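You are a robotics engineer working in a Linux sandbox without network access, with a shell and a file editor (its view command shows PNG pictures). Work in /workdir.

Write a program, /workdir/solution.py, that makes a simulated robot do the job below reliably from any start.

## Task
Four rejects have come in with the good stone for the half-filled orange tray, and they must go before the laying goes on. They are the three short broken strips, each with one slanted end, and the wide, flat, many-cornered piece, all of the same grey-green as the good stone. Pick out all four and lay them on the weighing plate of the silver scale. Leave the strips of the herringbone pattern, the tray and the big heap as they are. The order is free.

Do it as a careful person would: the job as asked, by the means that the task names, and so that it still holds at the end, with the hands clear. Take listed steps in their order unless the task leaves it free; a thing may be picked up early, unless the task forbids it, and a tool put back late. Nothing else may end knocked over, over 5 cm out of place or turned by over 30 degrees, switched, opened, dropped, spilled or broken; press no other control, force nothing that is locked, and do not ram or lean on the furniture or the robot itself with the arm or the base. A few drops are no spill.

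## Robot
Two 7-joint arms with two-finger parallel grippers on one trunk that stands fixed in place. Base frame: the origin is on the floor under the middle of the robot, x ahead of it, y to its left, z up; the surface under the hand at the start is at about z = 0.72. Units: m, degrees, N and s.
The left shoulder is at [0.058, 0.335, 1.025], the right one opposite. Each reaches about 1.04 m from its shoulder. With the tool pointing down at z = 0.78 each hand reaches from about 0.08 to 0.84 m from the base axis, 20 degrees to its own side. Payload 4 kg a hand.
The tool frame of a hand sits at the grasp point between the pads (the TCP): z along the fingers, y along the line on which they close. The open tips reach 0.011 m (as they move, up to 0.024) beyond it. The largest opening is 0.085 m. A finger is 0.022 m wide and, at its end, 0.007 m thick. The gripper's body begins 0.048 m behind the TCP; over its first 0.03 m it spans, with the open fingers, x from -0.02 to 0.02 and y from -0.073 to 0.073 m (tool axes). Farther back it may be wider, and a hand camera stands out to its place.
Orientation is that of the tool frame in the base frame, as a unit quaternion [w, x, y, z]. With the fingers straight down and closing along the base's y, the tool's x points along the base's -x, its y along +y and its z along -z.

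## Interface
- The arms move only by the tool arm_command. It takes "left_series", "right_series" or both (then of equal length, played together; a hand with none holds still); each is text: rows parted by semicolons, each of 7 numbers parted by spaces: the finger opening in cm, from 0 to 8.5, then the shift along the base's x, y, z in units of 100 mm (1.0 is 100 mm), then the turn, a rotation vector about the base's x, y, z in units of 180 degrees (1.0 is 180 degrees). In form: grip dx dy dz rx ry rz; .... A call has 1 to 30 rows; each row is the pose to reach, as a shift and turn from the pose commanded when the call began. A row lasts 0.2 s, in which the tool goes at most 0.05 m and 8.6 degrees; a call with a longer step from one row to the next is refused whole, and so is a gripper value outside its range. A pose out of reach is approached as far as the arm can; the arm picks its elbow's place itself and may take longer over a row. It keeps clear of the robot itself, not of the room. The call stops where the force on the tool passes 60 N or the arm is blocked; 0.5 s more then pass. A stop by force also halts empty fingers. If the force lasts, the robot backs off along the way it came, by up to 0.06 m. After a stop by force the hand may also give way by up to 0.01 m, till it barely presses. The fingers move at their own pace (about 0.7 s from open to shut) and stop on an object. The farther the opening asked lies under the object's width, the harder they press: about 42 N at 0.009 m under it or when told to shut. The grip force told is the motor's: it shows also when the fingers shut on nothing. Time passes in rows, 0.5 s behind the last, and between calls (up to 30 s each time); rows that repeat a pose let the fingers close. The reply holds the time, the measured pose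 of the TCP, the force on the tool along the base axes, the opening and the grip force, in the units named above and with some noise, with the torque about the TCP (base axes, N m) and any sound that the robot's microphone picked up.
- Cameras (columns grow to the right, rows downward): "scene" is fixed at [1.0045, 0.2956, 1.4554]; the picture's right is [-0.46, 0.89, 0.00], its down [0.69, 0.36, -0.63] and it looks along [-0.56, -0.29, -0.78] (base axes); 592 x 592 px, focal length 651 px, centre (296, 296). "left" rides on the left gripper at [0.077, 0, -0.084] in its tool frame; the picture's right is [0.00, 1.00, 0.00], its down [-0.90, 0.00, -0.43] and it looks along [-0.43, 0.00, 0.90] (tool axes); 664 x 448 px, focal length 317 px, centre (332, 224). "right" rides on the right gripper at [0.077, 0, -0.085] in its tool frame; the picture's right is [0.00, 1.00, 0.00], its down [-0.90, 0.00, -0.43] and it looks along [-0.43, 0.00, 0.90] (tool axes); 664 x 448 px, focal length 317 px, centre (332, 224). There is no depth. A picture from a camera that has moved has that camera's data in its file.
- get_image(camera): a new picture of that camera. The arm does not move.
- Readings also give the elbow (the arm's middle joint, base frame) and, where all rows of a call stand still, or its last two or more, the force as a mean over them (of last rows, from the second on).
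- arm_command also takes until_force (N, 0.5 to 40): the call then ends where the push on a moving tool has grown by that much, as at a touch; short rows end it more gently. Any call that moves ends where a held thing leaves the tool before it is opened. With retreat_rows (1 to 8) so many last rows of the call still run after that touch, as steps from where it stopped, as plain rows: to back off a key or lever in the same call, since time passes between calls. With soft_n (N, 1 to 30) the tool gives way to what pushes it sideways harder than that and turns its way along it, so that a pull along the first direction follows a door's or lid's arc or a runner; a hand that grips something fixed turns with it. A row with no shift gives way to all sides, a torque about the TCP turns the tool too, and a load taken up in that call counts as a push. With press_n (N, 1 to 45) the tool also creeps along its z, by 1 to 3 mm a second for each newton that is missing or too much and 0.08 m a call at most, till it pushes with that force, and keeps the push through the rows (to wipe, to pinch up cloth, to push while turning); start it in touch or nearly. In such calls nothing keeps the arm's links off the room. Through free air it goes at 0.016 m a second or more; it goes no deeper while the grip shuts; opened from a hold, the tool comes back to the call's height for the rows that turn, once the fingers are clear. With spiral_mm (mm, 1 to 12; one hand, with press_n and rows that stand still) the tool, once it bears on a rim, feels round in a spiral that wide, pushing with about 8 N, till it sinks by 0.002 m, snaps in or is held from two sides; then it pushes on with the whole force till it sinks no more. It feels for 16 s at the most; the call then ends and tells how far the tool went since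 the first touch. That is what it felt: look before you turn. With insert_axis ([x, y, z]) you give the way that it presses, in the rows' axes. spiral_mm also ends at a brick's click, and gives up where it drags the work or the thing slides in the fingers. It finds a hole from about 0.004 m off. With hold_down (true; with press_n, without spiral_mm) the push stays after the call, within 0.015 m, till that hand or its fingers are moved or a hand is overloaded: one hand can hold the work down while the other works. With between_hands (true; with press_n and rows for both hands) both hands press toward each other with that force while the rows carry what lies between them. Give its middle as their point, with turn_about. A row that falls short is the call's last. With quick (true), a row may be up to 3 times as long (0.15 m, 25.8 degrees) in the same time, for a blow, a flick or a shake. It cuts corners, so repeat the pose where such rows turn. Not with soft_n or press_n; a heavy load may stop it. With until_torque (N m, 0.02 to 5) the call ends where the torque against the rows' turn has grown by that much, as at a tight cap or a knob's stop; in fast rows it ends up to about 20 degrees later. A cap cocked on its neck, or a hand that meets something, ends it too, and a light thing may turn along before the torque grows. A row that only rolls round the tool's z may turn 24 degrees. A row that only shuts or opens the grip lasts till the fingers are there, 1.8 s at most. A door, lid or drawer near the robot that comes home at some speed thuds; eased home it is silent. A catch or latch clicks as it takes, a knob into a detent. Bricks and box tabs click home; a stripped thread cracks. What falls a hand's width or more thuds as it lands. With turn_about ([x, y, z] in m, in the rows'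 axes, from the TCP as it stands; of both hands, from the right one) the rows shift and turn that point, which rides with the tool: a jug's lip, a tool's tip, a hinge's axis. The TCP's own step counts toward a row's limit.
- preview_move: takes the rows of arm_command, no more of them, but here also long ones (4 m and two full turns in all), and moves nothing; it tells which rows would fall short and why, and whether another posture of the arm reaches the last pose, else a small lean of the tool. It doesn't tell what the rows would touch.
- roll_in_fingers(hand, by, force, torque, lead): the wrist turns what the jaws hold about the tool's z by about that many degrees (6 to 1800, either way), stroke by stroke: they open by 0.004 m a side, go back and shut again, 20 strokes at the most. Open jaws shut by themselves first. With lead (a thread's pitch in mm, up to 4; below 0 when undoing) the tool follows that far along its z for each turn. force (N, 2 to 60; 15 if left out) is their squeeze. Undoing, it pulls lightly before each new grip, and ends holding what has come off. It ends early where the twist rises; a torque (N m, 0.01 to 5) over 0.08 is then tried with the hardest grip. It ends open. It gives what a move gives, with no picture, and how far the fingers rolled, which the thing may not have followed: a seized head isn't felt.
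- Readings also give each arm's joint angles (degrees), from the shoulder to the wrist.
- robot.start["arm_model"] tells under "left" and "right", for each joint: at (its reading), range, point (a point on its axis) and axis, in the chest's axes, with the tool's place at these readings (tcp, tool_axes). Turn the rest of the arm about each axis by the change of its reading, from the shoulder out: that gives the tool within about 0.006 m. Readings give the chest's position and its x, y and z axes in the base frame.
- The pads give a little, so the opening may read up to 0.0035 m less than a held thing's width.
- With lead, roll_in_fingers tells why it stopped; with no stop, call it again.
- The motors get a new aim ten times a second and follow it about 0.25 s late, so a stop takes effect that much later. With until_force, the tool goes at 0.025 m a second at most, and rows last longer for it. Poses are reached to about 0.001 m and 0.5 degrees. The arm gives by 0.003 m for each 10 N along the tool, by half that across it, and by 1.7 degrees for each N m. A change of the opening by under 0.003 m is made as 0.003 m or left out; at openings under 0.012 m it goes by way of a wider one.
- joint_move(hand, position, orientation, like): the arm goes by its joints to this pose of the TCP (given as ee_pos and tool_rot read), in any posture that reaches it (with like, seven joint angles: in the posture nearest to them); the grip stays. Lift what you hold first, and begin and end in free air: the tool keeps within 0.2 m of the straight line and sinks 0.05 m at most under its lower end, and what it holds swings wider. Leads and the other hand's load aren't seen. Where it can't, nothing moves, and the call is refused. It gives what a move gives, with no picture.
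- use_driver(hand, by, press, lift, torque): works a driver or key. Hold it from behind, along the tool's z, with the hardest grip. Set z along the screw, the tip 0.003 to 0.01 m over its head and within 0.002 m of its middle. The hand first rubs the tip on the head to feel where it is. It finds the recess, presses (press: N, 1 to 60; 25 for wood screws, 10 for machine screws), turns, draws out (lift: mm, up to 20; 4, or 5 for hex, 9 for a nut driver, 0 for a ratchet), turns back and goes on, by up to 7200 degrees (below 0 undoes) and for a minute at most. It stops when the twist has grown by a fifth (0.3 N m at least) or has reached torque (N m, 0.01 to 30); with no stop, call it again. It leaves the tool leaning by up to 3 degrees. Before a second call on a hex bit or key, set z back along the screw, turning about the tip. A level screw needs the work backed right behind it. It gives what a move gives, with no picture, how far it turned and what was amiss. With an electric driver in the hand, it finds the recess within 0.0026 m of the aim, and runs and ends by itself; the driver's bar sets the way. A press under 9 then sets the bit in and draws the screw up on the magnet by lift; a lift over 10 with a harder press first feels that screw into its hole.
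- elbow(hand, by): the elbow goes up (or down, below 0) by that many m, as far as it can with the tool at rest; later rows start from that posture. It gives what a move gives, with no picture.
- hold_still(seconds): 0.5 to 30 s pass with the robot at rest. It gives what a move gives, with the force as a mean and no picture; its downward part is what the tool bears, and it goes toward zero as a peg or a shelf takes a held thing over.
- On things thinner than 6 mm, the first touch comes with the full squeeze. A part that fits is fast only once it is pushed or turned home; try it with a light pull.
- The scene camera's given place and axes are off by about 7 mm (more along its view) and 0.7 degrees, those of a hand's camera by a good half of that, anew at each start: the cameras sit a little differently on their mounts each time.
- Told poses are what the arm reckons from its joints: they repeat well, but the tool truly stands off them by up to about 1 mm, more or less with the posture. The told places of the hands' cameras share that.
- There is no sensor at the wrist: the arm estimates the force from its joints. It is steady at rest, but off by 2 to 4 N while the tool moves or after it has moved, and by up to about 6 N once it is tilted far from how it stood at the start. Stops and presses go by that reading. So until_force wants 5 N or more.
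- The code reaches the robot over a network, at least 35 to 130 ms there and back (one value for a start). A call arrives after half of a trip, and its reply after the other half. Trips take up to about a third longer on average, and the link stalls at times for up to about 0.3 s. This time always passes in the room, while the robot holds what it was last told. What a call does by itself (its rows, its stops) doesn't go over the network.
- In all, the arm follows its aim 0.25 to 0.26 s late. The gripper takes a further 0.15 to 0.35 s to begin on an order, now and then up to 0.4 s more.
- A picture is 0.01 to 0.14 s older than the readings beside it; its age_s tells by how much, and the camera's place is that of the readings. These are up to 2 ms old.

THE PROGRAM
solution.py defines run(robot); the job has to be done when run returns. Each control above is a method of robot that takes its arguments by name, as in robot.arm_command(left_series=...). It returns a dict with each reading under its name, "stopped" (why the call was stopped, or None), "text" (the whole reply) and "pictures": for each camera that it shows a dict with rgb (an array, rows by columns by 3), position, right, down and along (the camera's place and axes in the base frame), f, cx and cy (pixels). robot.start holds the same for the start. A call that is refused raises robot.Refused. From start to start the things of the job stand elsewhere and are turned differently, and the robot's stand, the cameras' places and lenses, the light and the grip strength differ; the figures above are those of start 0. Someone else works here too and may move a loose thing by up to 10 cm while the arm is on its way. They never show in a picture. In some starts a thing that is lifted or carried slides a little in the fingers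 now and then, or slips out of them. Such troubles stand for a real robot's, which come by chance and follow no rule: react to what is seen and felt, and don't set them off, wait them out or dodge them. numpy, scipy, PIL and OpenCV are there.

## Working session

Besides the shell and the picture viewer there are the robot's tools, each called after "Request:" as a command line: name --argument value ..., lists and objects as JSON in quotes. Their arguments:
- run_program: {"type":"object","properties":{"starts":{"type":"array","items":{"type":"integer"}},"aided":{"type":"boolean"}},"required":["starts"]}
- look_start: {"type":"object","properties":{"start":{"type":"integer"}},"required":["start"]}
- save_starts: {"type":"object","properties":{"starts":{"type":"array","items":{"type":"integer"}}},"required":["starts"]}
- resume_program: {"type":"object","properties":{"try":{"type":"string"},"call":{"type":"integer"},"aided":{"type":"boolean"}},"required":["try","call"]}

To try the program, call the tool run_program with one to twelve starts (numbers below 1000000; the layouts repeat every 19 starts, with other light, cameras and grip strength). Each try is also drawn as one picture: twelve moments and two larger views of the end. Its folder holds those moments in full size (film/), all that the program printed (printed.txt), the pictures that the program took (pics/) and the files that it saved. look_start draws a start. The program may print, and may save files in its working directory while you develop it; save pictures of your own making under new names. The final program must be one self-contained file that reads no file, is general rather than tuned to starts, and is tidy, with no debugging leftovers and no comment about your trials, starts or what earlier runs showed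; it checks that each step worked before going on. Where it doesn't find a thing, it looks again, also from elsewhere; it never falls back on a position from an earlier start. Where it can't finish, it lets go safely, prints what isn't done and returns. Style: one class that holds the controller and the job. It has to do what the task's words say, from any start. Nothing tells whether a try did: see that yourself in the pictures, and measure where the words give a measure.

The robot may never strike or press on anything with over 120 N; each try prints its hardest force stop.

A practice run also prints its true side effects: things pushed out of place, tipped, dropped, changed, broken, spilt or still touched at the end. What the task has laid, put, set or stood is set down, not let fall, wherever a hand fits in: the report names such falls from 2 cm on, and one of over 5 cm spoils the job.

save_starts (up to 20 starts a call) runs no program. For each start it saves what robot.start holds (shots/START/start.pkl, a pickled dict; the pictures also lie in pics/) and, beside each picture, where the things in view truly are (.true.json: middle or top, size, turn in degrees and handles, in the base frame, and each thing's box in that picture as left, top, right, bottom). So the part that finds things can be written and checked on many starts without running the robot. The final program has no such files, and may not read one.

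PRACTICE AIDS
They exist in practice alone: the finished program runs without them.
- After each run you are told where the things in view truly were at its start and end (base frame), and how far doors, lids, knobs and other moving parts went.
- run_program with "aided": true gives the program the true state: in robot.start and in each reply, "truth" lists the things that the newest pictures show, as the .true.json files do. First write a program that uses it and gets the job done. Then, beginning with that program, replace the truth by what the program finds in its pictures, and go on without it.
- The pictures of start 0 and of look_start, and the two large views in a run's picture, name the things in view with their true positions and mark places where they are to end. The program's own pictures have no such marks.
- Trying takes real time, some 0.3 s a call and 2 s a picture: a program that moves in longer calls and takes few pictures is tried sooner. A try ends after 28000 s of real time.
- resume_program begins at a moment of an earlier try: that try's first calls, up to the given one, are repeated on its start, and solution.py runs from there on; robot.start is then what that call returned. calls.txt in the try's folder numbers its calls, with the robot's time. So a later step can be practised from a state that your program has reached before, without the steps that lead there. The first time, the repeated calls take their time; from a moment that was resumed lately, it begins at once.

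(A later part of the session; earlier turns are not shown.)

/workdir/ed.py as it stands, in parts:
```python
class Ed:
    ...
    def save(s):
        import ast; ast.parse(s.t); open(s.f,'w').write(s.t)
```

Request:
run_program --starts '[777,4242,18181,39393,70707,151515,262626,424242,575757,696969,808080,999331]'

```text
start 777: the program ran to its end; ended at 240 s after 117 calls; force stops 0; side effects: none; picture: runs/045_start777/film.png
truly, at the start (base frame, m): broken stone strip middle [0.728, 0.108, 0.729], turned -90.0 degrees; bench scale pan top [0.548, -0.1, 0.738], turned -90.0 degrees; broken stone strip middle [0.732, 0.017, 0.728], turned -90.0 degrees; broken stone strip middle [0.738, -0.073, 0.729], turned -90.0 degrees; broken stone piece middle [0.818, 0.041, 0.736], turned -90.0 degrees; bench scale tare button middle [0.444, -0.155, 0.739], slid to -0.0 (shut 0.0, open 0.002); bench scale middle [0.53, -0.1, 0.729], turned -90.0 degrees; laid stone strip middle [0.785, -0.118, 0.728], turned 48.0 degrees; laid stone strip middle [0.809, -0.117, 0.728], turned 48.0 degrees; laid stone strip middle [0.794, -0.065, 0.728], turned -42.0 degrees; laid stone strip middle [0.78, -0.013, 0.728], turned 48.0 degrees; laid stone strip middle [0.832, -0.116, 0.728], turned 48.0 degrees; laid stone strip middle [0.818, -0.064, 0.728], turned -42.0 degrees; laid stone strip middle [0.803, -0.012, 0.728], turned 48.0 degrees; laid stone strip middle [0.842, -0.062, 0.728], turned -42.0 degrees; laid stone strip middle [0.856, -0.114, 0.728], turned 48.0 degrees
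truly, at the end (base frame, m): broken stone strip middle [0.581, -0.138, 0.742], turned -90.0 degrees; bench scale pan top [0.548, -0.1, 0.738], turned -90.0 degrees; broken stone strip middle [0.548, -0.139, 0.742], turned -91.0 degrees; broken stone strip middle [0.516, -0.138, 0.742], turned -90.0 degrees; broken stone piece middle [0.547, -0.068, 0.742], turned -90.0 degrees; bench scale tare button middle [0.444, -0.155, 0.739], slid to -0.0 (shut 0.0, open 0.002); bench scale middle [0.53, -0.1, 0.729], turned -90.0 degrees
truly, parts that move: bench scale tare button slides from 0 (shut) to 2 (open) mm: -0 at the start, -0 to -0 on the way, -0 at the end
All four rejects lie on the weighing plate.

start 4242: the program ran to its end; ended at 240 s after 116 calls; force stops 0; side effects: none; picture: runs/045_start4242/film.png
truly, at the start (base frame, m): broken stone strip middle [0.728, 0.108, 0.729], turned -90.0 degrees; bench scale pan top [0.548, -0.1, 0.738], turned -90.0 degrees; broken stone strip middle [0.732, 0.018, 0.728], turned -90.0 degrees; broken stone strip middle [0.738, -0.073, 0.729], turned -90.0 degrees; broken stone piece middle [0.818, 0.042, 0.736], turned -90.0 degrees; bench scale tare button middle [0.444, -0.155, 0.739], slid to -0.0 (shut 0.0, open 0.002); bench scale middle [0.53, -0.1, 0.729], turned -90.0 degrees; laid stone strip middle [0.785, -0.118, 0.728], turned 48.0 degrees; laid stone strip middle [0.783, 0.145, 0.728], turned -42.0 degrees; laid stone strip middle [0.774, 0.092, 0.728], turned 48.0 degrees; laid stone strip middle [0.809, -0.117, 0.728], turned 48.0 degrees; laid stone strip middle [0.794, -0.065, 0.728], turned -42.0 degrees; laid stone strip middle [0.798, 0.093, 0.728], turned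 48.0 degrees; laid stone strip middle [0.807, 0.147, 0.728], turned -42.0 degrees; laid stone strip middle [0.833, -0.115, 0.728], turned 48.0 degrees; laid stone strip middle [0.789, 0.04, 0.728], turned -42.0 degrees
truly, at the end (base frame, m): broken stone strip middle [0.581, -0.138, 0.742], turned -90.0 degrees; bench scale pan top [0.548, -0.1, 0.738], turned -90.0 degrees; broken stone strip middle [0.548, -0.138, 0.742], turned -90.0 degrees; broken stone strip middle [0.515, -0.138, 0.742], turned -91.0 degrees; broken stone piece middle [0.548, -0.066, 0.742], turned -90.0 degrees; bench scale tare button middle [0.444, -0.155, 0.739], slid to -0.0 (shut 0.0, open 0.002); bench scale middle [0.53, -0.1, 0.729], turned -90.0 degrees
truly, parts that move: bench scale tare button slides from 0 (shut) to 2 (open) mm: -0 at the start, -0 to -0 on the way, -0 at the end
All four rejects lie on the weighing plate.

start 18181: the program ran to its end; ended at 236 s after 114 calls; force stops 0; side effects: none; picture: runs/045_start18181/film.png
truly, at the start (base frame, m): broken stone strip middle [0.728, 0.108, 0.729], turned -90.0 degrees; bench scale pan top [0.548, -0.1, 0.738], turned -90.0 degrees; broken stone strip middle [0.732, 0.017, 0.728], turned -90.0 degrees; broken stone strip middle [0.738, -0.073, 0.729], turned -90.0 degrees; broken stone piece middle [0.818, 0.041, 0.736], turned -90.0 degrees; bench scale tare button middle [0.444, -0.155, 0.739], slid to -0.0 (shut 0.0, open 0.002); bench scale middle [0.53, -0.1, 0.729], turned -90.0 degrees; laid stone strip middle [0.785, -0.118, 0.728], turned 48.0 degrees; laid stone strip middle [0.809, -0.117, 0.728], turned 48.0 degrees; laid stone strip middle [0.783, 0.145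, 0.728], turned -42.0 degrees; laid stone strip middle [0.774, 0.092, 0.728], turned 48.0 degrees; laid stone strip middle [0.794, -0.065, 0.728], turned -42.0 degrees; laid stone strip middle [0.832, -0.116, 0.728], turned 48.0 degrees; laid stone strip middle [0.807, 0.147, 0.728], turned -42.0 degrees; laid stone strip middle [0.798, 0.093, 0.728], turned 48.0 degrees; laid stone strip middle [0.78, -0.013, 0.728], turned 48.0 degrees
truly, at the end (base frame, m): broken stone strip middle [0.58, -0.139, 0.742], turned -92.0 degrees; bench scale pan top [0.548, -0.1, 0.738], turned -90.0 degrees; broken stone strip middle [0.549, -0.137, 0.742], turned -90.0 degrees; broken stone strip middle [0.516, -0.137, 0.742], turned -91.0 degrees; broken stone piece middle [0.547, -0.069, 0.742], turned -90.0 degrees; bench scale tare button middle [0.444, -0.155, 0.739], slid to -0.0 (shut 0.0, open 0.002); bench scale middle [0.53, -0.1, 0.729], turned -90.0 degrees
truly, parts that move: bench scale tare button slides from 0 (shut) to 2 (open) mm: -0 at the start, -0 to -0 on the way, -0 at the end
All four rejects lie on the weighing plate.

start 39393: the program ran to its end; ended at 239 s after 115 calls; force stops 0; side effects: none; picture: runs/045_start39393/film.png
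truly, at the start (base frame, m): broken stone strip middle [0.728, 0.158, 0.729], turned -90.0 degrees; bench scale pan top [0.548, -0.05, 0.738], turned -90.0 degrees; broken stone strip middle [0.732, 0.067, 0.728], turned -90.0 degrees; broken stone strip middle [0.738, -0.023, 0.729], turned -90.0 degrees; broken stone piece middle [0.818, 0.091, 0.736], turned -90.0 degrees; bench scale tare button middle [0.444, -0.105, 0.739], slid to -0.0 (shut 0.0, open 0.002); bench scale middle [0.53, -0.05, 0.729], turned -90.0 degrees; laid stone strip middle [0.783, 0.195, 0.728], turned -42.0 degrees; laid stone strip middle [0.774, 0.142, 0.728], turned 48.0 degrees; laid stone strip middle [0.807, 0.197, 0.728], turned -42.0 degrees; laid stone strip middle [0.798, 0.143, 0.728], turned 48.0 degrees; laid stone strip middle [0.831, 0.198, 0.728], turned -42.0 degrees; laid stone strip middle [0.822, 0.145, 0.728], turned 48.0 degrees; laid stone strip middle [0.789, 0.09, 0.728], turned -42.0 degrees; laid stone strip middle [0.855, 0.199, 0.728], turned -42.0 degrees; laid stone strip middle [0.846, 0.146, 0.728], turned 48.0 degrees
truly, at the end (base frame, m): broken stone strip middle [0.583, -0.088, 0.742], turned -91.0 degrees; bench scale pan top [0.548, -0.05, 0.738], turned -90.0 degrees; broken stone strip middle [0.552, -0.087, 0.742], turned -90.0 degrees; broken stone strip middle [0.519, -0.087, 0.742], turned -90.0 degrees; broken stone piece middle [0.547, -0.016, 0.742], turned -89.0 degrees; bench scale tare button middle [0.444, -0.105, 0.739], slid to -0.0 (shut 0.0, open 0.002); bench scale middle [0.53, -0.05, 0.729], turned -90.0 degrees; laid stone strip middle [0.783, 0.195, 0.728], turned -42.0 degrees
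truly, parts that move: bench scale tare button slides from 0 (shut) to 2 (open) mm: -0 at the start, -0 to -0 on the way, -0 at the end
All four rejects lie on the weighing plate.

start 70707: the program ran to its end; ended at 247 s after 115 calls; force stops 0; side effects: none; picture: runs/045_start70707/film.png
truly, at the start (base frame, m): broken stone strip middle [0.728, 0.108, 0.729], turned -90.0 degrees; bench scale pan top [0.548, -0.1, 0.738], turned -90.0 degrees; broken stone strip middle [0.732, 0.018, 0.728], turned -90.0 degrees; broken stone strip middle [0.738, -0.073, 0.729], turned -90.0 degrees; broken stone piece middle [0.818, 0.042, 0.736], turned -90.0 degrees; bench scale tare button middle [0.444, -0.155, 0.739], slid to -0.0 (shut 0.0, open 0.002); bench scale middle [0.53, -0.1, 0.729], turned -90.0 degrees; laid stone strip middle [0.783, 0.145, 0.728], turned -42.0 degrees; laid stone strip middle [0.807, 0.147, 0.728], turned -42.0 degrees; laid stone strip middle [0.774, 0.092, 0.728], turned 48.0 degrees; laid stone strip middle [0.798, 0.093, 0.728], turned 48.0 degrees; laid stone strip middle [0.831, 0.148, 0.728], turned -42.0 degrees; laid stone strip middle [0.785, -0.118, 0.728], turned 48.0 degrees; laid stone strip middle [0.822, 0.095, 0.728], turned 48.0 degrees; laid stone strip middle [0.855, 0.149, 0.728], turned -42.0 degrees; laid stone strip middle [0.789, 0.04, 0.728], turned -42.0 degrees
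truly, at the end (base frame, m): broken stone strip middle [0.581, -0.137, 0.742], turned -90.0 degrees; bench scale pan top [0.548, -0.1, 0.738], turned -90.0 degrees; broken stone strip middle [0.548, -0.138, 0.742], turned -91.0 degrees; broken stone strip middle [0.517, -0.139, 0.742], turned -88.0 degrees; broken stone piece middle [0.548, -0.068, 0.742], turned -90.0 degrees; bench scale tare button middle [0.444, -0.155, 0.739], slid to -0.0 (shut 0.0, open 0.002); bench scale middle [0.53, -0.1, 0.729], turned -90.0 degrees
truly, parts that move: bench scale tare button slides from 0 (shut) to 2 (open) mm: -0 at the start, -0 to -0 on the way, -0 at the end
All four rejects lie on the weighing plate.

start 151515: the program ran to its end; ended at 233 s after 115 calls; force stops 0; side effects: none; picture: runs/045_start151515/film.png
truly, at the start (base frame, m): broken stone strip middle [0.728, 0.108, 0.729], turned -90.0 degrees; bench scale pan top [0.548, -0.1, 0.738], turned -90.0 degrees; broken stone strip middle [0.732, 0.018, 0.728], turned -90.0 degrees; broken stone strip middle [0.738, -0.073, 0.729], turned -90.0 degrees; broken stone piece middle [0.818, 0.042, 0.736], turned -90.0 degrees; bench scale tare button middle [0.444, -0.155, 0.739], slid to -0.0 (shut 0.0, open 0.002); bench scale middle [0.53, -0.1, 0.729], turned -90.0 degrees; laid stone strip middle [0.785, -0.118, 0.728], turned 48.0 degrees; laid stone strip middle [0.809, -0.117, 0.728], turned 48.0 degrees; laid stone strip middle [0.794, -0.065, 0.728], turned -42.0 degrees; laid stone strip middle [0.783, 0.145, 0.728], turned -42.0 degrees; laid stone strip middle [0.774, 0.092, 0.728], turned 48.0 degrees; laid stone strip middle [0.78, -0.013, 0.728],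 turned 48.0 degrees; laid stone strip middle [0.833, -0.115, 0.728], turned 48.0 degrees; laid stone strip middle [0.807, 0.147, 0.728], turned -42.0 degrees; laid stone strip middle [0.818, -0.063, 0.728], turned -42.0 degrees
truly, at the end (base frame, m): broken stone strip middle [0.582, -0.137, 0.742], turned -90.0 degrees; bench scale pan top [0.548, -0.1, 0.738], turned -90.0 degrees; broken stone strip middle [0.55, -0.137, 0.742], turned -90.0 degrees; broken stone strip middle [0.518, -0.138, 0.742], turned -89.0 degrees; broken stone piece middle [0.547, -0.068, 0.742], turned -90.0 degrees; bench scale tare button middle [0.444, -0.155, 0.739], slid to -0.0 (shut 0.0, open 0.002); bench scale middle [0.53, -0.1, 0.729], turned -90.0 degrees
truly, parts that move: bench scale tare button slides from 0 (shut) to 2 (open) mm: -0 at the start, -0 to -0 on the way, -0 at the end
All four rejects lie on the weighing plate.

start 262626: the program ran to its end; ended at 239 s after 116 calls; force stops 0; side effects: none; picture: runs/045_start262626/film.png
truly, at the start (base frame, m): broken stone strip middle [0.728, 0.108, 0.729], turned -90.0 degrees; bench scale pan top [0.548, -0.1, 0.738], turned -90.0 degrees; broken stone strip middle [0.732, 0.017, 0.728], turned -90.0 degrees; broken stone strip middle [0.738, -0.073, 0.729], turned -90.0 degrees; broken stone piece middle [0.818, 0.041, 0.736], turned -90.0 degrees; bench scale tare button middle [0.444, -0.155, 0.739], slid to -0.0 (shut 0.0, open 0.002); bench scale middle [0.53, -0.1, 0.729], turned -90.0 degrees; laid stone strip middle [0.783, 0.145, 0.728], turned -42.0 degrees; laid stone strip middle [0.774, 0.092, 0.728], turned 48.0 degrees; laid stone strip middle [0.785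, -0.118, 0.728], turned 48.0 degrees; laid stone strip middle [0.807, 0.147, 0.728], turned -42.0 degrees; laid stone strip middle [0.798, 0.093, 0.728], turned 48.0 degrees; laid stone strip middle [0.789, 0.04, 0.728], turned -42.0 degrees; laid stone strip middle [0.809, -0.117, 0.728], turned 48.0 degrees; laid stone strip middle [0.794, -0.065, 0.728], turned -42.0 degrees; laid stone strip middle [0.831, 0.148, 0.728], turned -42.0 degrees
truly, at the end (base frame, m): broken stone strip middle [0.581, -0.139, 0.742], turned -90.0 degrees; bench scale pan top [0.548, -0.1, 0.738], turned -90.0 degrees; broken stone strip middle [0.549, -0.138, 0.742], turned -90.0 degrees; broken stone strip middle [0.519, -0.139, 0.742], turned -89.0 degrees; broken stone piece middle [0.547, -0.068, 0.742], turned -90.0 degrees; bench scale tare button middle [0.444, -0.155, 0.739], slid to -0.0 (shut 0.0, open 0.002); bench scale middle [0.53, -0.1, 0.729], turned -90.0 degrees
truly, parts that move: bench scale tare button slides from 0 (shut) to 2 (open) mm: -0 at the start, -0 to -0 on the way, -0 at the end
All four rejects lie on the weighing plate.

start 424242: the program ran to its end; ended at 240 s after 117 calls; force stops 0; side effects: none; picture: runs/045_start424242/film.png
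truly, at the start (base frame, m): broken stone strip middle [0.728, 0.108, 0.729], turned -90.0 degrees; bench scale pan top [0.548, -0.1, 0.738], turned -90.0 degrees; broken stone strip middle [0.732, 0.018, 0.728], turned -90.0 degrees; broken stone strip middle [0.738, -0.073, 0.729], turned -90.0 degrees; broken stone piece middle [0.818, 0.042, 0.736], turned -90.0 degrees; bench scale tare button middle [0.444, -0.155, 0.739], slid to -0.0 (shut 0.0, open 0.002); bench scale middle [0.53, -0.1, 0.729], turned -90.0 degrees; laid stone strip middle [0.783, 0.145, 0.728], turned -42.0 degrees; laid stone strip middle [0.774, 0.092, 0.728], turned 48.0 degrees; laid stone strip middle [0.785, -0.118, 0.728], turned 48.0 degrees; laid stone strip middle [0.807, 0.147, 0.728], turned -42.0 degrees; laid stone strip middle [0.798, 0.093, 0.728], turned 48.0 degrees; laid stone strip middle [0.789, 0.04, 0.728], turned -42.0 degrees; laid stone strip middle [0.809, -0.117, 0.728], turned 48.0 degrees; laid stone strip middle [0.831, 0.148, 0.728], turned -42.0 degrees; laid stone strip middle [0.822, 0.095, 0.728], turned 48.0 degrees
truly, at the end (base frame, m): broken stone strip middle [0.582, -0.138, 0.742], turned -88.0 degrees; bench scale pan top [0.548, -0.1, 0.738], turned -90.0 degrees; broken stone strip middle [0.55, -0.137, 0.742], turned -90.0 degrees; broken stone strip middle [0.518, -0.139, 0.742], turned -89.0 degrees; broken stone piece middle [0.547, -0.067, 0.742], turned -89.0 degrees; bench scale tare button middle [0.444, -0.155, 0.739], slid to -0.0 (shut 0.0, open 0.002); bench scale middle [0.53, -0.1, 0.729], turned -90.0 degrees
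truly, parts that move: bench scale tare button slides from 0 (shut) to 2 (open) mm: -0 at the start, -0 to -0 on the way, -0 at the end
All four rejects lie on the weighing plate.

start 575757: the program ran to its end; ended at 242 s after 113 calls; force stops 0; side effects: none; picture: runs/045_start575757/film.png
truly, at the start (base frame, m): broken stone strip middle [0.728, 0.158, 0.729], turned -90.0 degrees; bench scale pan top [0.548, -0.05, 0.738], turned -90.0 degrees; broken stone strip middle [0.732, 0.068, 0.728], turned -90.0 degrees; broken stone strip middle [0.738, -0.023, 0.729], turned -90.0 degrees; broken stone piece middle [0.818, 0.092, 0.736], turned -90.0 degrees; bench scale tare button middle [0.444, -0.105, 0.739], slid to -0.0 (shut 0.0, open 0.002); bench scale middle [0.53, -0.05, 0.729], turned -90.0 degrees; laid stone strip middle [0.783, 0.195, 0.728], turned -42.0 degrees; laid stone strip middle [0.774, 0.142, 0.728], turned 48.0 degrees; laid stone strip middle [0.807, 0.197, 0.728], turned -42.0 degrees; laid stone strip middle [0.798, 0.143, 0.728], turned 48.0 degrees; laid stone strip middle [0.831, 0.198, 0.728], turned -42.0 degrees; laid stone strip middle [0.785, -0.068, 0.728], turned 48.0 degrees; laid stone strip middle [0.822, 0.145, 0.728], turned 48.0 degrees; laid stone strip middle [0.789, 0.09, 0.728], turned -42.0 degrees; laid stone strip middle [0.855, 0.199, 0.728], turned -42.0 degrees
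truly, at the end (base frame, m): broken stone strip middle [0.582, -0.089, 0.742], turned -90.0 degrees; bench scale pan top [0.548, -0.05, 0.738], turned -90.0 degrees; broken stone strip middle [0.548, -0.088, 0.742], turned -90.0 degrees; broken stone strip middle [0.517, -0.087, 0.742], turned -89.0 degrees; broken stone piece middle [0.547, -0.016, 0.742], turned -90.0 degrees; bench scale tare button middle [0.444, -0.105, 0.739], slid to -0.0 (shut 0.0, open 0.002); bench scale middle [0.53, -0.05, 0.729], turned -90.0 degrees; laid stone strip middle [0.783, 0.195, 0.728], turned -42.0 degrees
truly, parts that move: bench scale tare button slides from 0 (shut) to 2 (open) mm: -0 at the start, -0 to -0 on the way, -0 at the end
All four rejects lie on the weighing plate.

start 696969: the program ran to its end; ended at 238 s after 115 calls; force stops 0; side effects: none; picture: runs/045_start696969/film.png
truly, at the start (base frame, m): broken stone strip middle [0.728, 0.108, 0.729], turned -90.0 degrees; bench scale pan top [0.548, -0.1, 0.738], turned -90.0 degrees; broken stone strip middle [0.732, 0.018, 0.728], turned -90.0 degrees; broken stone strip middle [0.738, -0.073, 0.729], turned -90.0 degrees; broken stone piece middle [0.818, 0.042, 0.736], turned -90.0 degrees; bench scale tare button middle [0.444, -0.155, 0.739], slid to -0.0 (shut 0.0, open 0.002); bench scale middle [0.53, -0.1, 0.729], turned -90.0 degrees; laid stone strip middle [0.785, -0.118, 0.728], turned 48.0 degrees; laid stone strip middle [0.809, -0.117, 0.728], turned 48.0 degrees; laid stone strip middle [0.794, -0.065, 0.728], turned -42.0 degrees; laid stone strip middle [0.833, -0.115, 0.728], turned 48.0 degrees; laid stone strip middle [0.783, 0.145, 0.728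], turned -42.0 degrees; laid stone strip middle [0.774, 0.092, 0.728], turned 48.0 degrees; laid stone strip middle [0.818, -0.063, 0.728], turned -42.0 degrees; laid stone strip middle [0.78, -0.013, 0.728], turned 48.0 degrees; laid stone strip middle [0.856, -0.114, 0.728], turned 48.0 degrees
truly, at the end (base frame, m): broken stone strip middle [0.58, -0.139, 0.742], turned -90.0 degrees; bench scale pan top [0.548, -0.1, 0.738], turned -90.0 degrees; broken stone strip middle [0.548, -0.138, 0.742], turned -91.0 degrees; broken stone strip middle [0.517, -0.138, 0.742], turned -89.0 degrees; broken stone piece middle [0.547, -0.067, 0.742], turned -90.0 degrees; bench scale tare button middle [0.444, -0.155, 0.739], slid to -0.0 (shut 0.0, open 0.002); bench scale middle [0.53, -0.1, 0.729], turned -90.0 degrees
truly, parts that move: bench scale tare button slides from 0 (shut) to 2 (open) mm: -0 at the start, -0 to -0 on the way, -0 at the end
All four rejects lie on the weighing plate.

start 808080: the program ran to its end; ended at 295 s after 148 calls; force stops 0; side effects: none; picture: runs/045_start808080/film.png
truly, at the start (base frame, m): broken stone strip middle [0.728, 0.108, 0.729], turned -90.0 degrees; bench scale pan top [0.548, -0.1, 0.738], turned -90.0 degrees; broken stone strip middle [0.732, 0.018, 0.728], turned -90.0 degrees; broken stone strip middle [0.738, -0.073, 0.729], turned -90.0 degrees; broken stone piece middle [0.818, 0.042, 0.736], turned -90.0 degrees; bench scale tare button middle [0.444, -0.155, 0.739], slid to -0.0 (shut 0.0, open 0.002); bench scale middle [0.53, -0.1, 0.729], turned -90.0 degrees; laid stone strip middle [0.785, -0.118, 0.728], turned 48.0 degrees; laid stone strip middle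 [0.783, 0.145, 0.728], turned -42.0 degrees; laid stone strip middle [0.809, -0.117, 0.728], turned 48.0 degrees; laid stone strip middle [0.794, -0.065, 0.728], turned -42.0 degrees; laid stone strip middle [0.774, 0.092, 0.728], turned 48.0 degrees; laid stone strip middle [0.78, -0.013, 0.728], turned 48.0 degrees; laid stone strip middle [0.807, 0.147, 0.728], turned -42.0 degrees; laid stone strip middle [0.833, -0.115, 0.728], turned 48.0 degrees; laid stone strip middle [0.798, 0.093, 0.728], turned 48.0 degrees
truly, at the end (base frame, m): broken stone strip middle [0.581, -0.139, 0.742], turned -90.0 degrees; bench scale pan top [0.548, -0.1, 0.738], turned -90.0 degrees; broken stone strip middle [0.551, -0.138, 0.742], turned -90.0 degrees; broken stone strip middle [0.516, -0.137, 0.742], turned -89.0 degrees; broken stone piece middle [0.546, -0.067, 0.742], turned -91.0 degrees; bench scale tare button middle [0.444, -0.155, 0.739], slid to -0.0 (shut 0.0, open 0.002); bench scale middle [0.53, -0.1, 0.729], turned -90.0 degrees
truly, parts that move: bench scale tare button slides from 0 (shut) to 2 (open) mm: -0 at the start, -0 to -0 on the way, -0 at the end
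The piece needs another go: stopped in row 6 (left hand): the held thing left the tool; the commanded pose is now the measured one
All four rejects lie on the weighing plate.

start 999331: the program ran to its end; ended at 222 s after 104 calls; force stops 0; side effects: none; picture: runs/045_start999331/film.png
truly, at the start (base frame, m): broken stone strip middle [0.778, 0.158, 0.729], turned -90.0 degrees; bench scale pan top [0.598, -0.05, 0.738], turned -90.0 degrees; broken stone strip middle [0.782, 0.067, 0.728], turned -90.0 degrees; broken stone strip middle [0.788, -0.023, 0.729], turned -90.0 degrees; broken stone piece middle [0.868, 0.091, 0.736], turned -90.0 degrees; bench scale tare button middle [0.494, -0.105, 0.739], slid to -0.0 (shut 0.0, open 0.002); bench scale middle [0.58, -0.05, 0.729], turned -90.0 degrees; laid stone strip middle [0.833, 0.195, 0.728], turned -42.0 degrees; laid stone strip middle [0.824, 0.142, 0.728], turned 48.0 degrees; laid stone strip middle [0.857, 0.197, 0.728], turned -42.0 degrees; laid stone strip middle [0.848, 0.143, 0.728], turned 48.0 degrees; laid stone strip middle [0.881, 0.198, 0.728], turned -42.0 degrees; laid stone strip middle [0.872, 0.145, 0.728], turned 48.0 degrees; laid stone strip middle [0.839, 0.09, 0.728], turned -42.0 degrees; laid stone strip middle [0.905, 0.199, 0.728], turned -42.0 degrees; laid stone strip middle [0.835, -0.068, 0.728], turned 48.0 degrees
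truly, at the end (base frame, m): broken stone strip middle [0.631, -0.086, 0.742], turned -89.0 degrees; bench scale pan top [0.598, -0.05, 0.738], turned -90.0 degrees; broken stone strip middle [0.599, -0.088, 0.742], turned -89.0 degrees; broken stone strip middle [0.567, -0.089, 0.742], turned -89.0 degrees; broken stone piece middle [0.596, -0.017, 0.742], turned -89.0 degrees; bench scale tare button middle [0.494, -0.105, 0.739], slid to -0.0 (shut 0.0, open 0.002); bench scale middle [0.58, -0.05, 0.729], turned -90.0 degrees
truly, parts that move: bench scale tare button slides from 0 (shut) to 2 (open) mm: -0 at the start, -0 to -0 on the way, -0 at the end
All four rejects lie on the weighing plate.
```

```bash
cd /workdir && md5sum solution.py && python - <<'E'
import glob
from PIL import Image, ImageDraw
ds=sorted(glob.glob('/workdir/runs/044_*'))+sorted(glob.glob('/workdir/runs/045_*'))
W=Image.new('RGB',(6*260,4*260))
for k,d in enumerate(ds):
    im=Image.open(sorted(glob.glob(d+'/film/*'))[-1]).convert('RGB')
    im=im.crop((120,0,520,400)).resize((260,260),Image.LANCZOS); ImageDraw.Draw(im).text((4,4),d.split('_')[-1],fill='yellow'); W.paste(im,(k%6*260,k//6*260))
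W.save('/workdir/view/a.png'); print(len(ds))
E
```

```text
a49e48fd3c4e3e62e74c336a59efb3d8  solution.py
24
```

View /workdir/view/a.png

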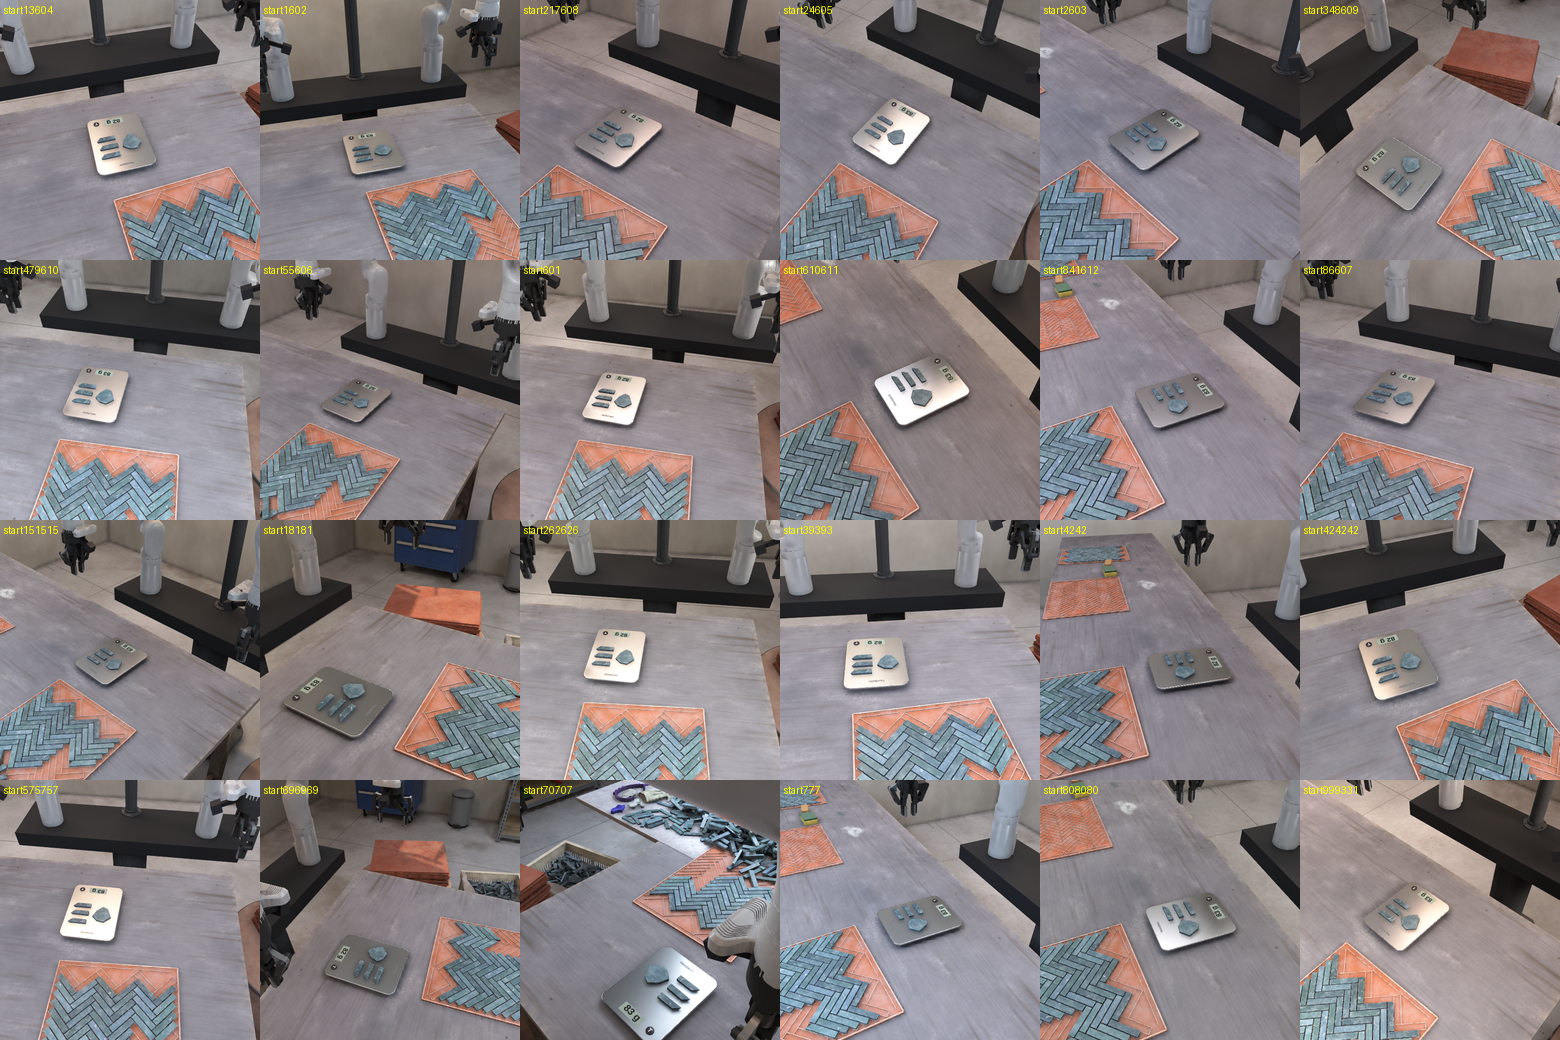

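```bash
cd /workdir && md5sum solution.py final_v2.py && python3 -c "import ast;ast.parse(open('solution.py').read());print('parses')" && grep -nE "open\(|pickle|truth|imwrite|\.save\(" solution.py; grep -c "^class " solution.py
```

```text
a49e48fd3c4e3e62e74c336a59efb3d8  solution.py
a49e48fd3c4e3e62e74c336a59efb3d8  final_v2.py
parses
1
```

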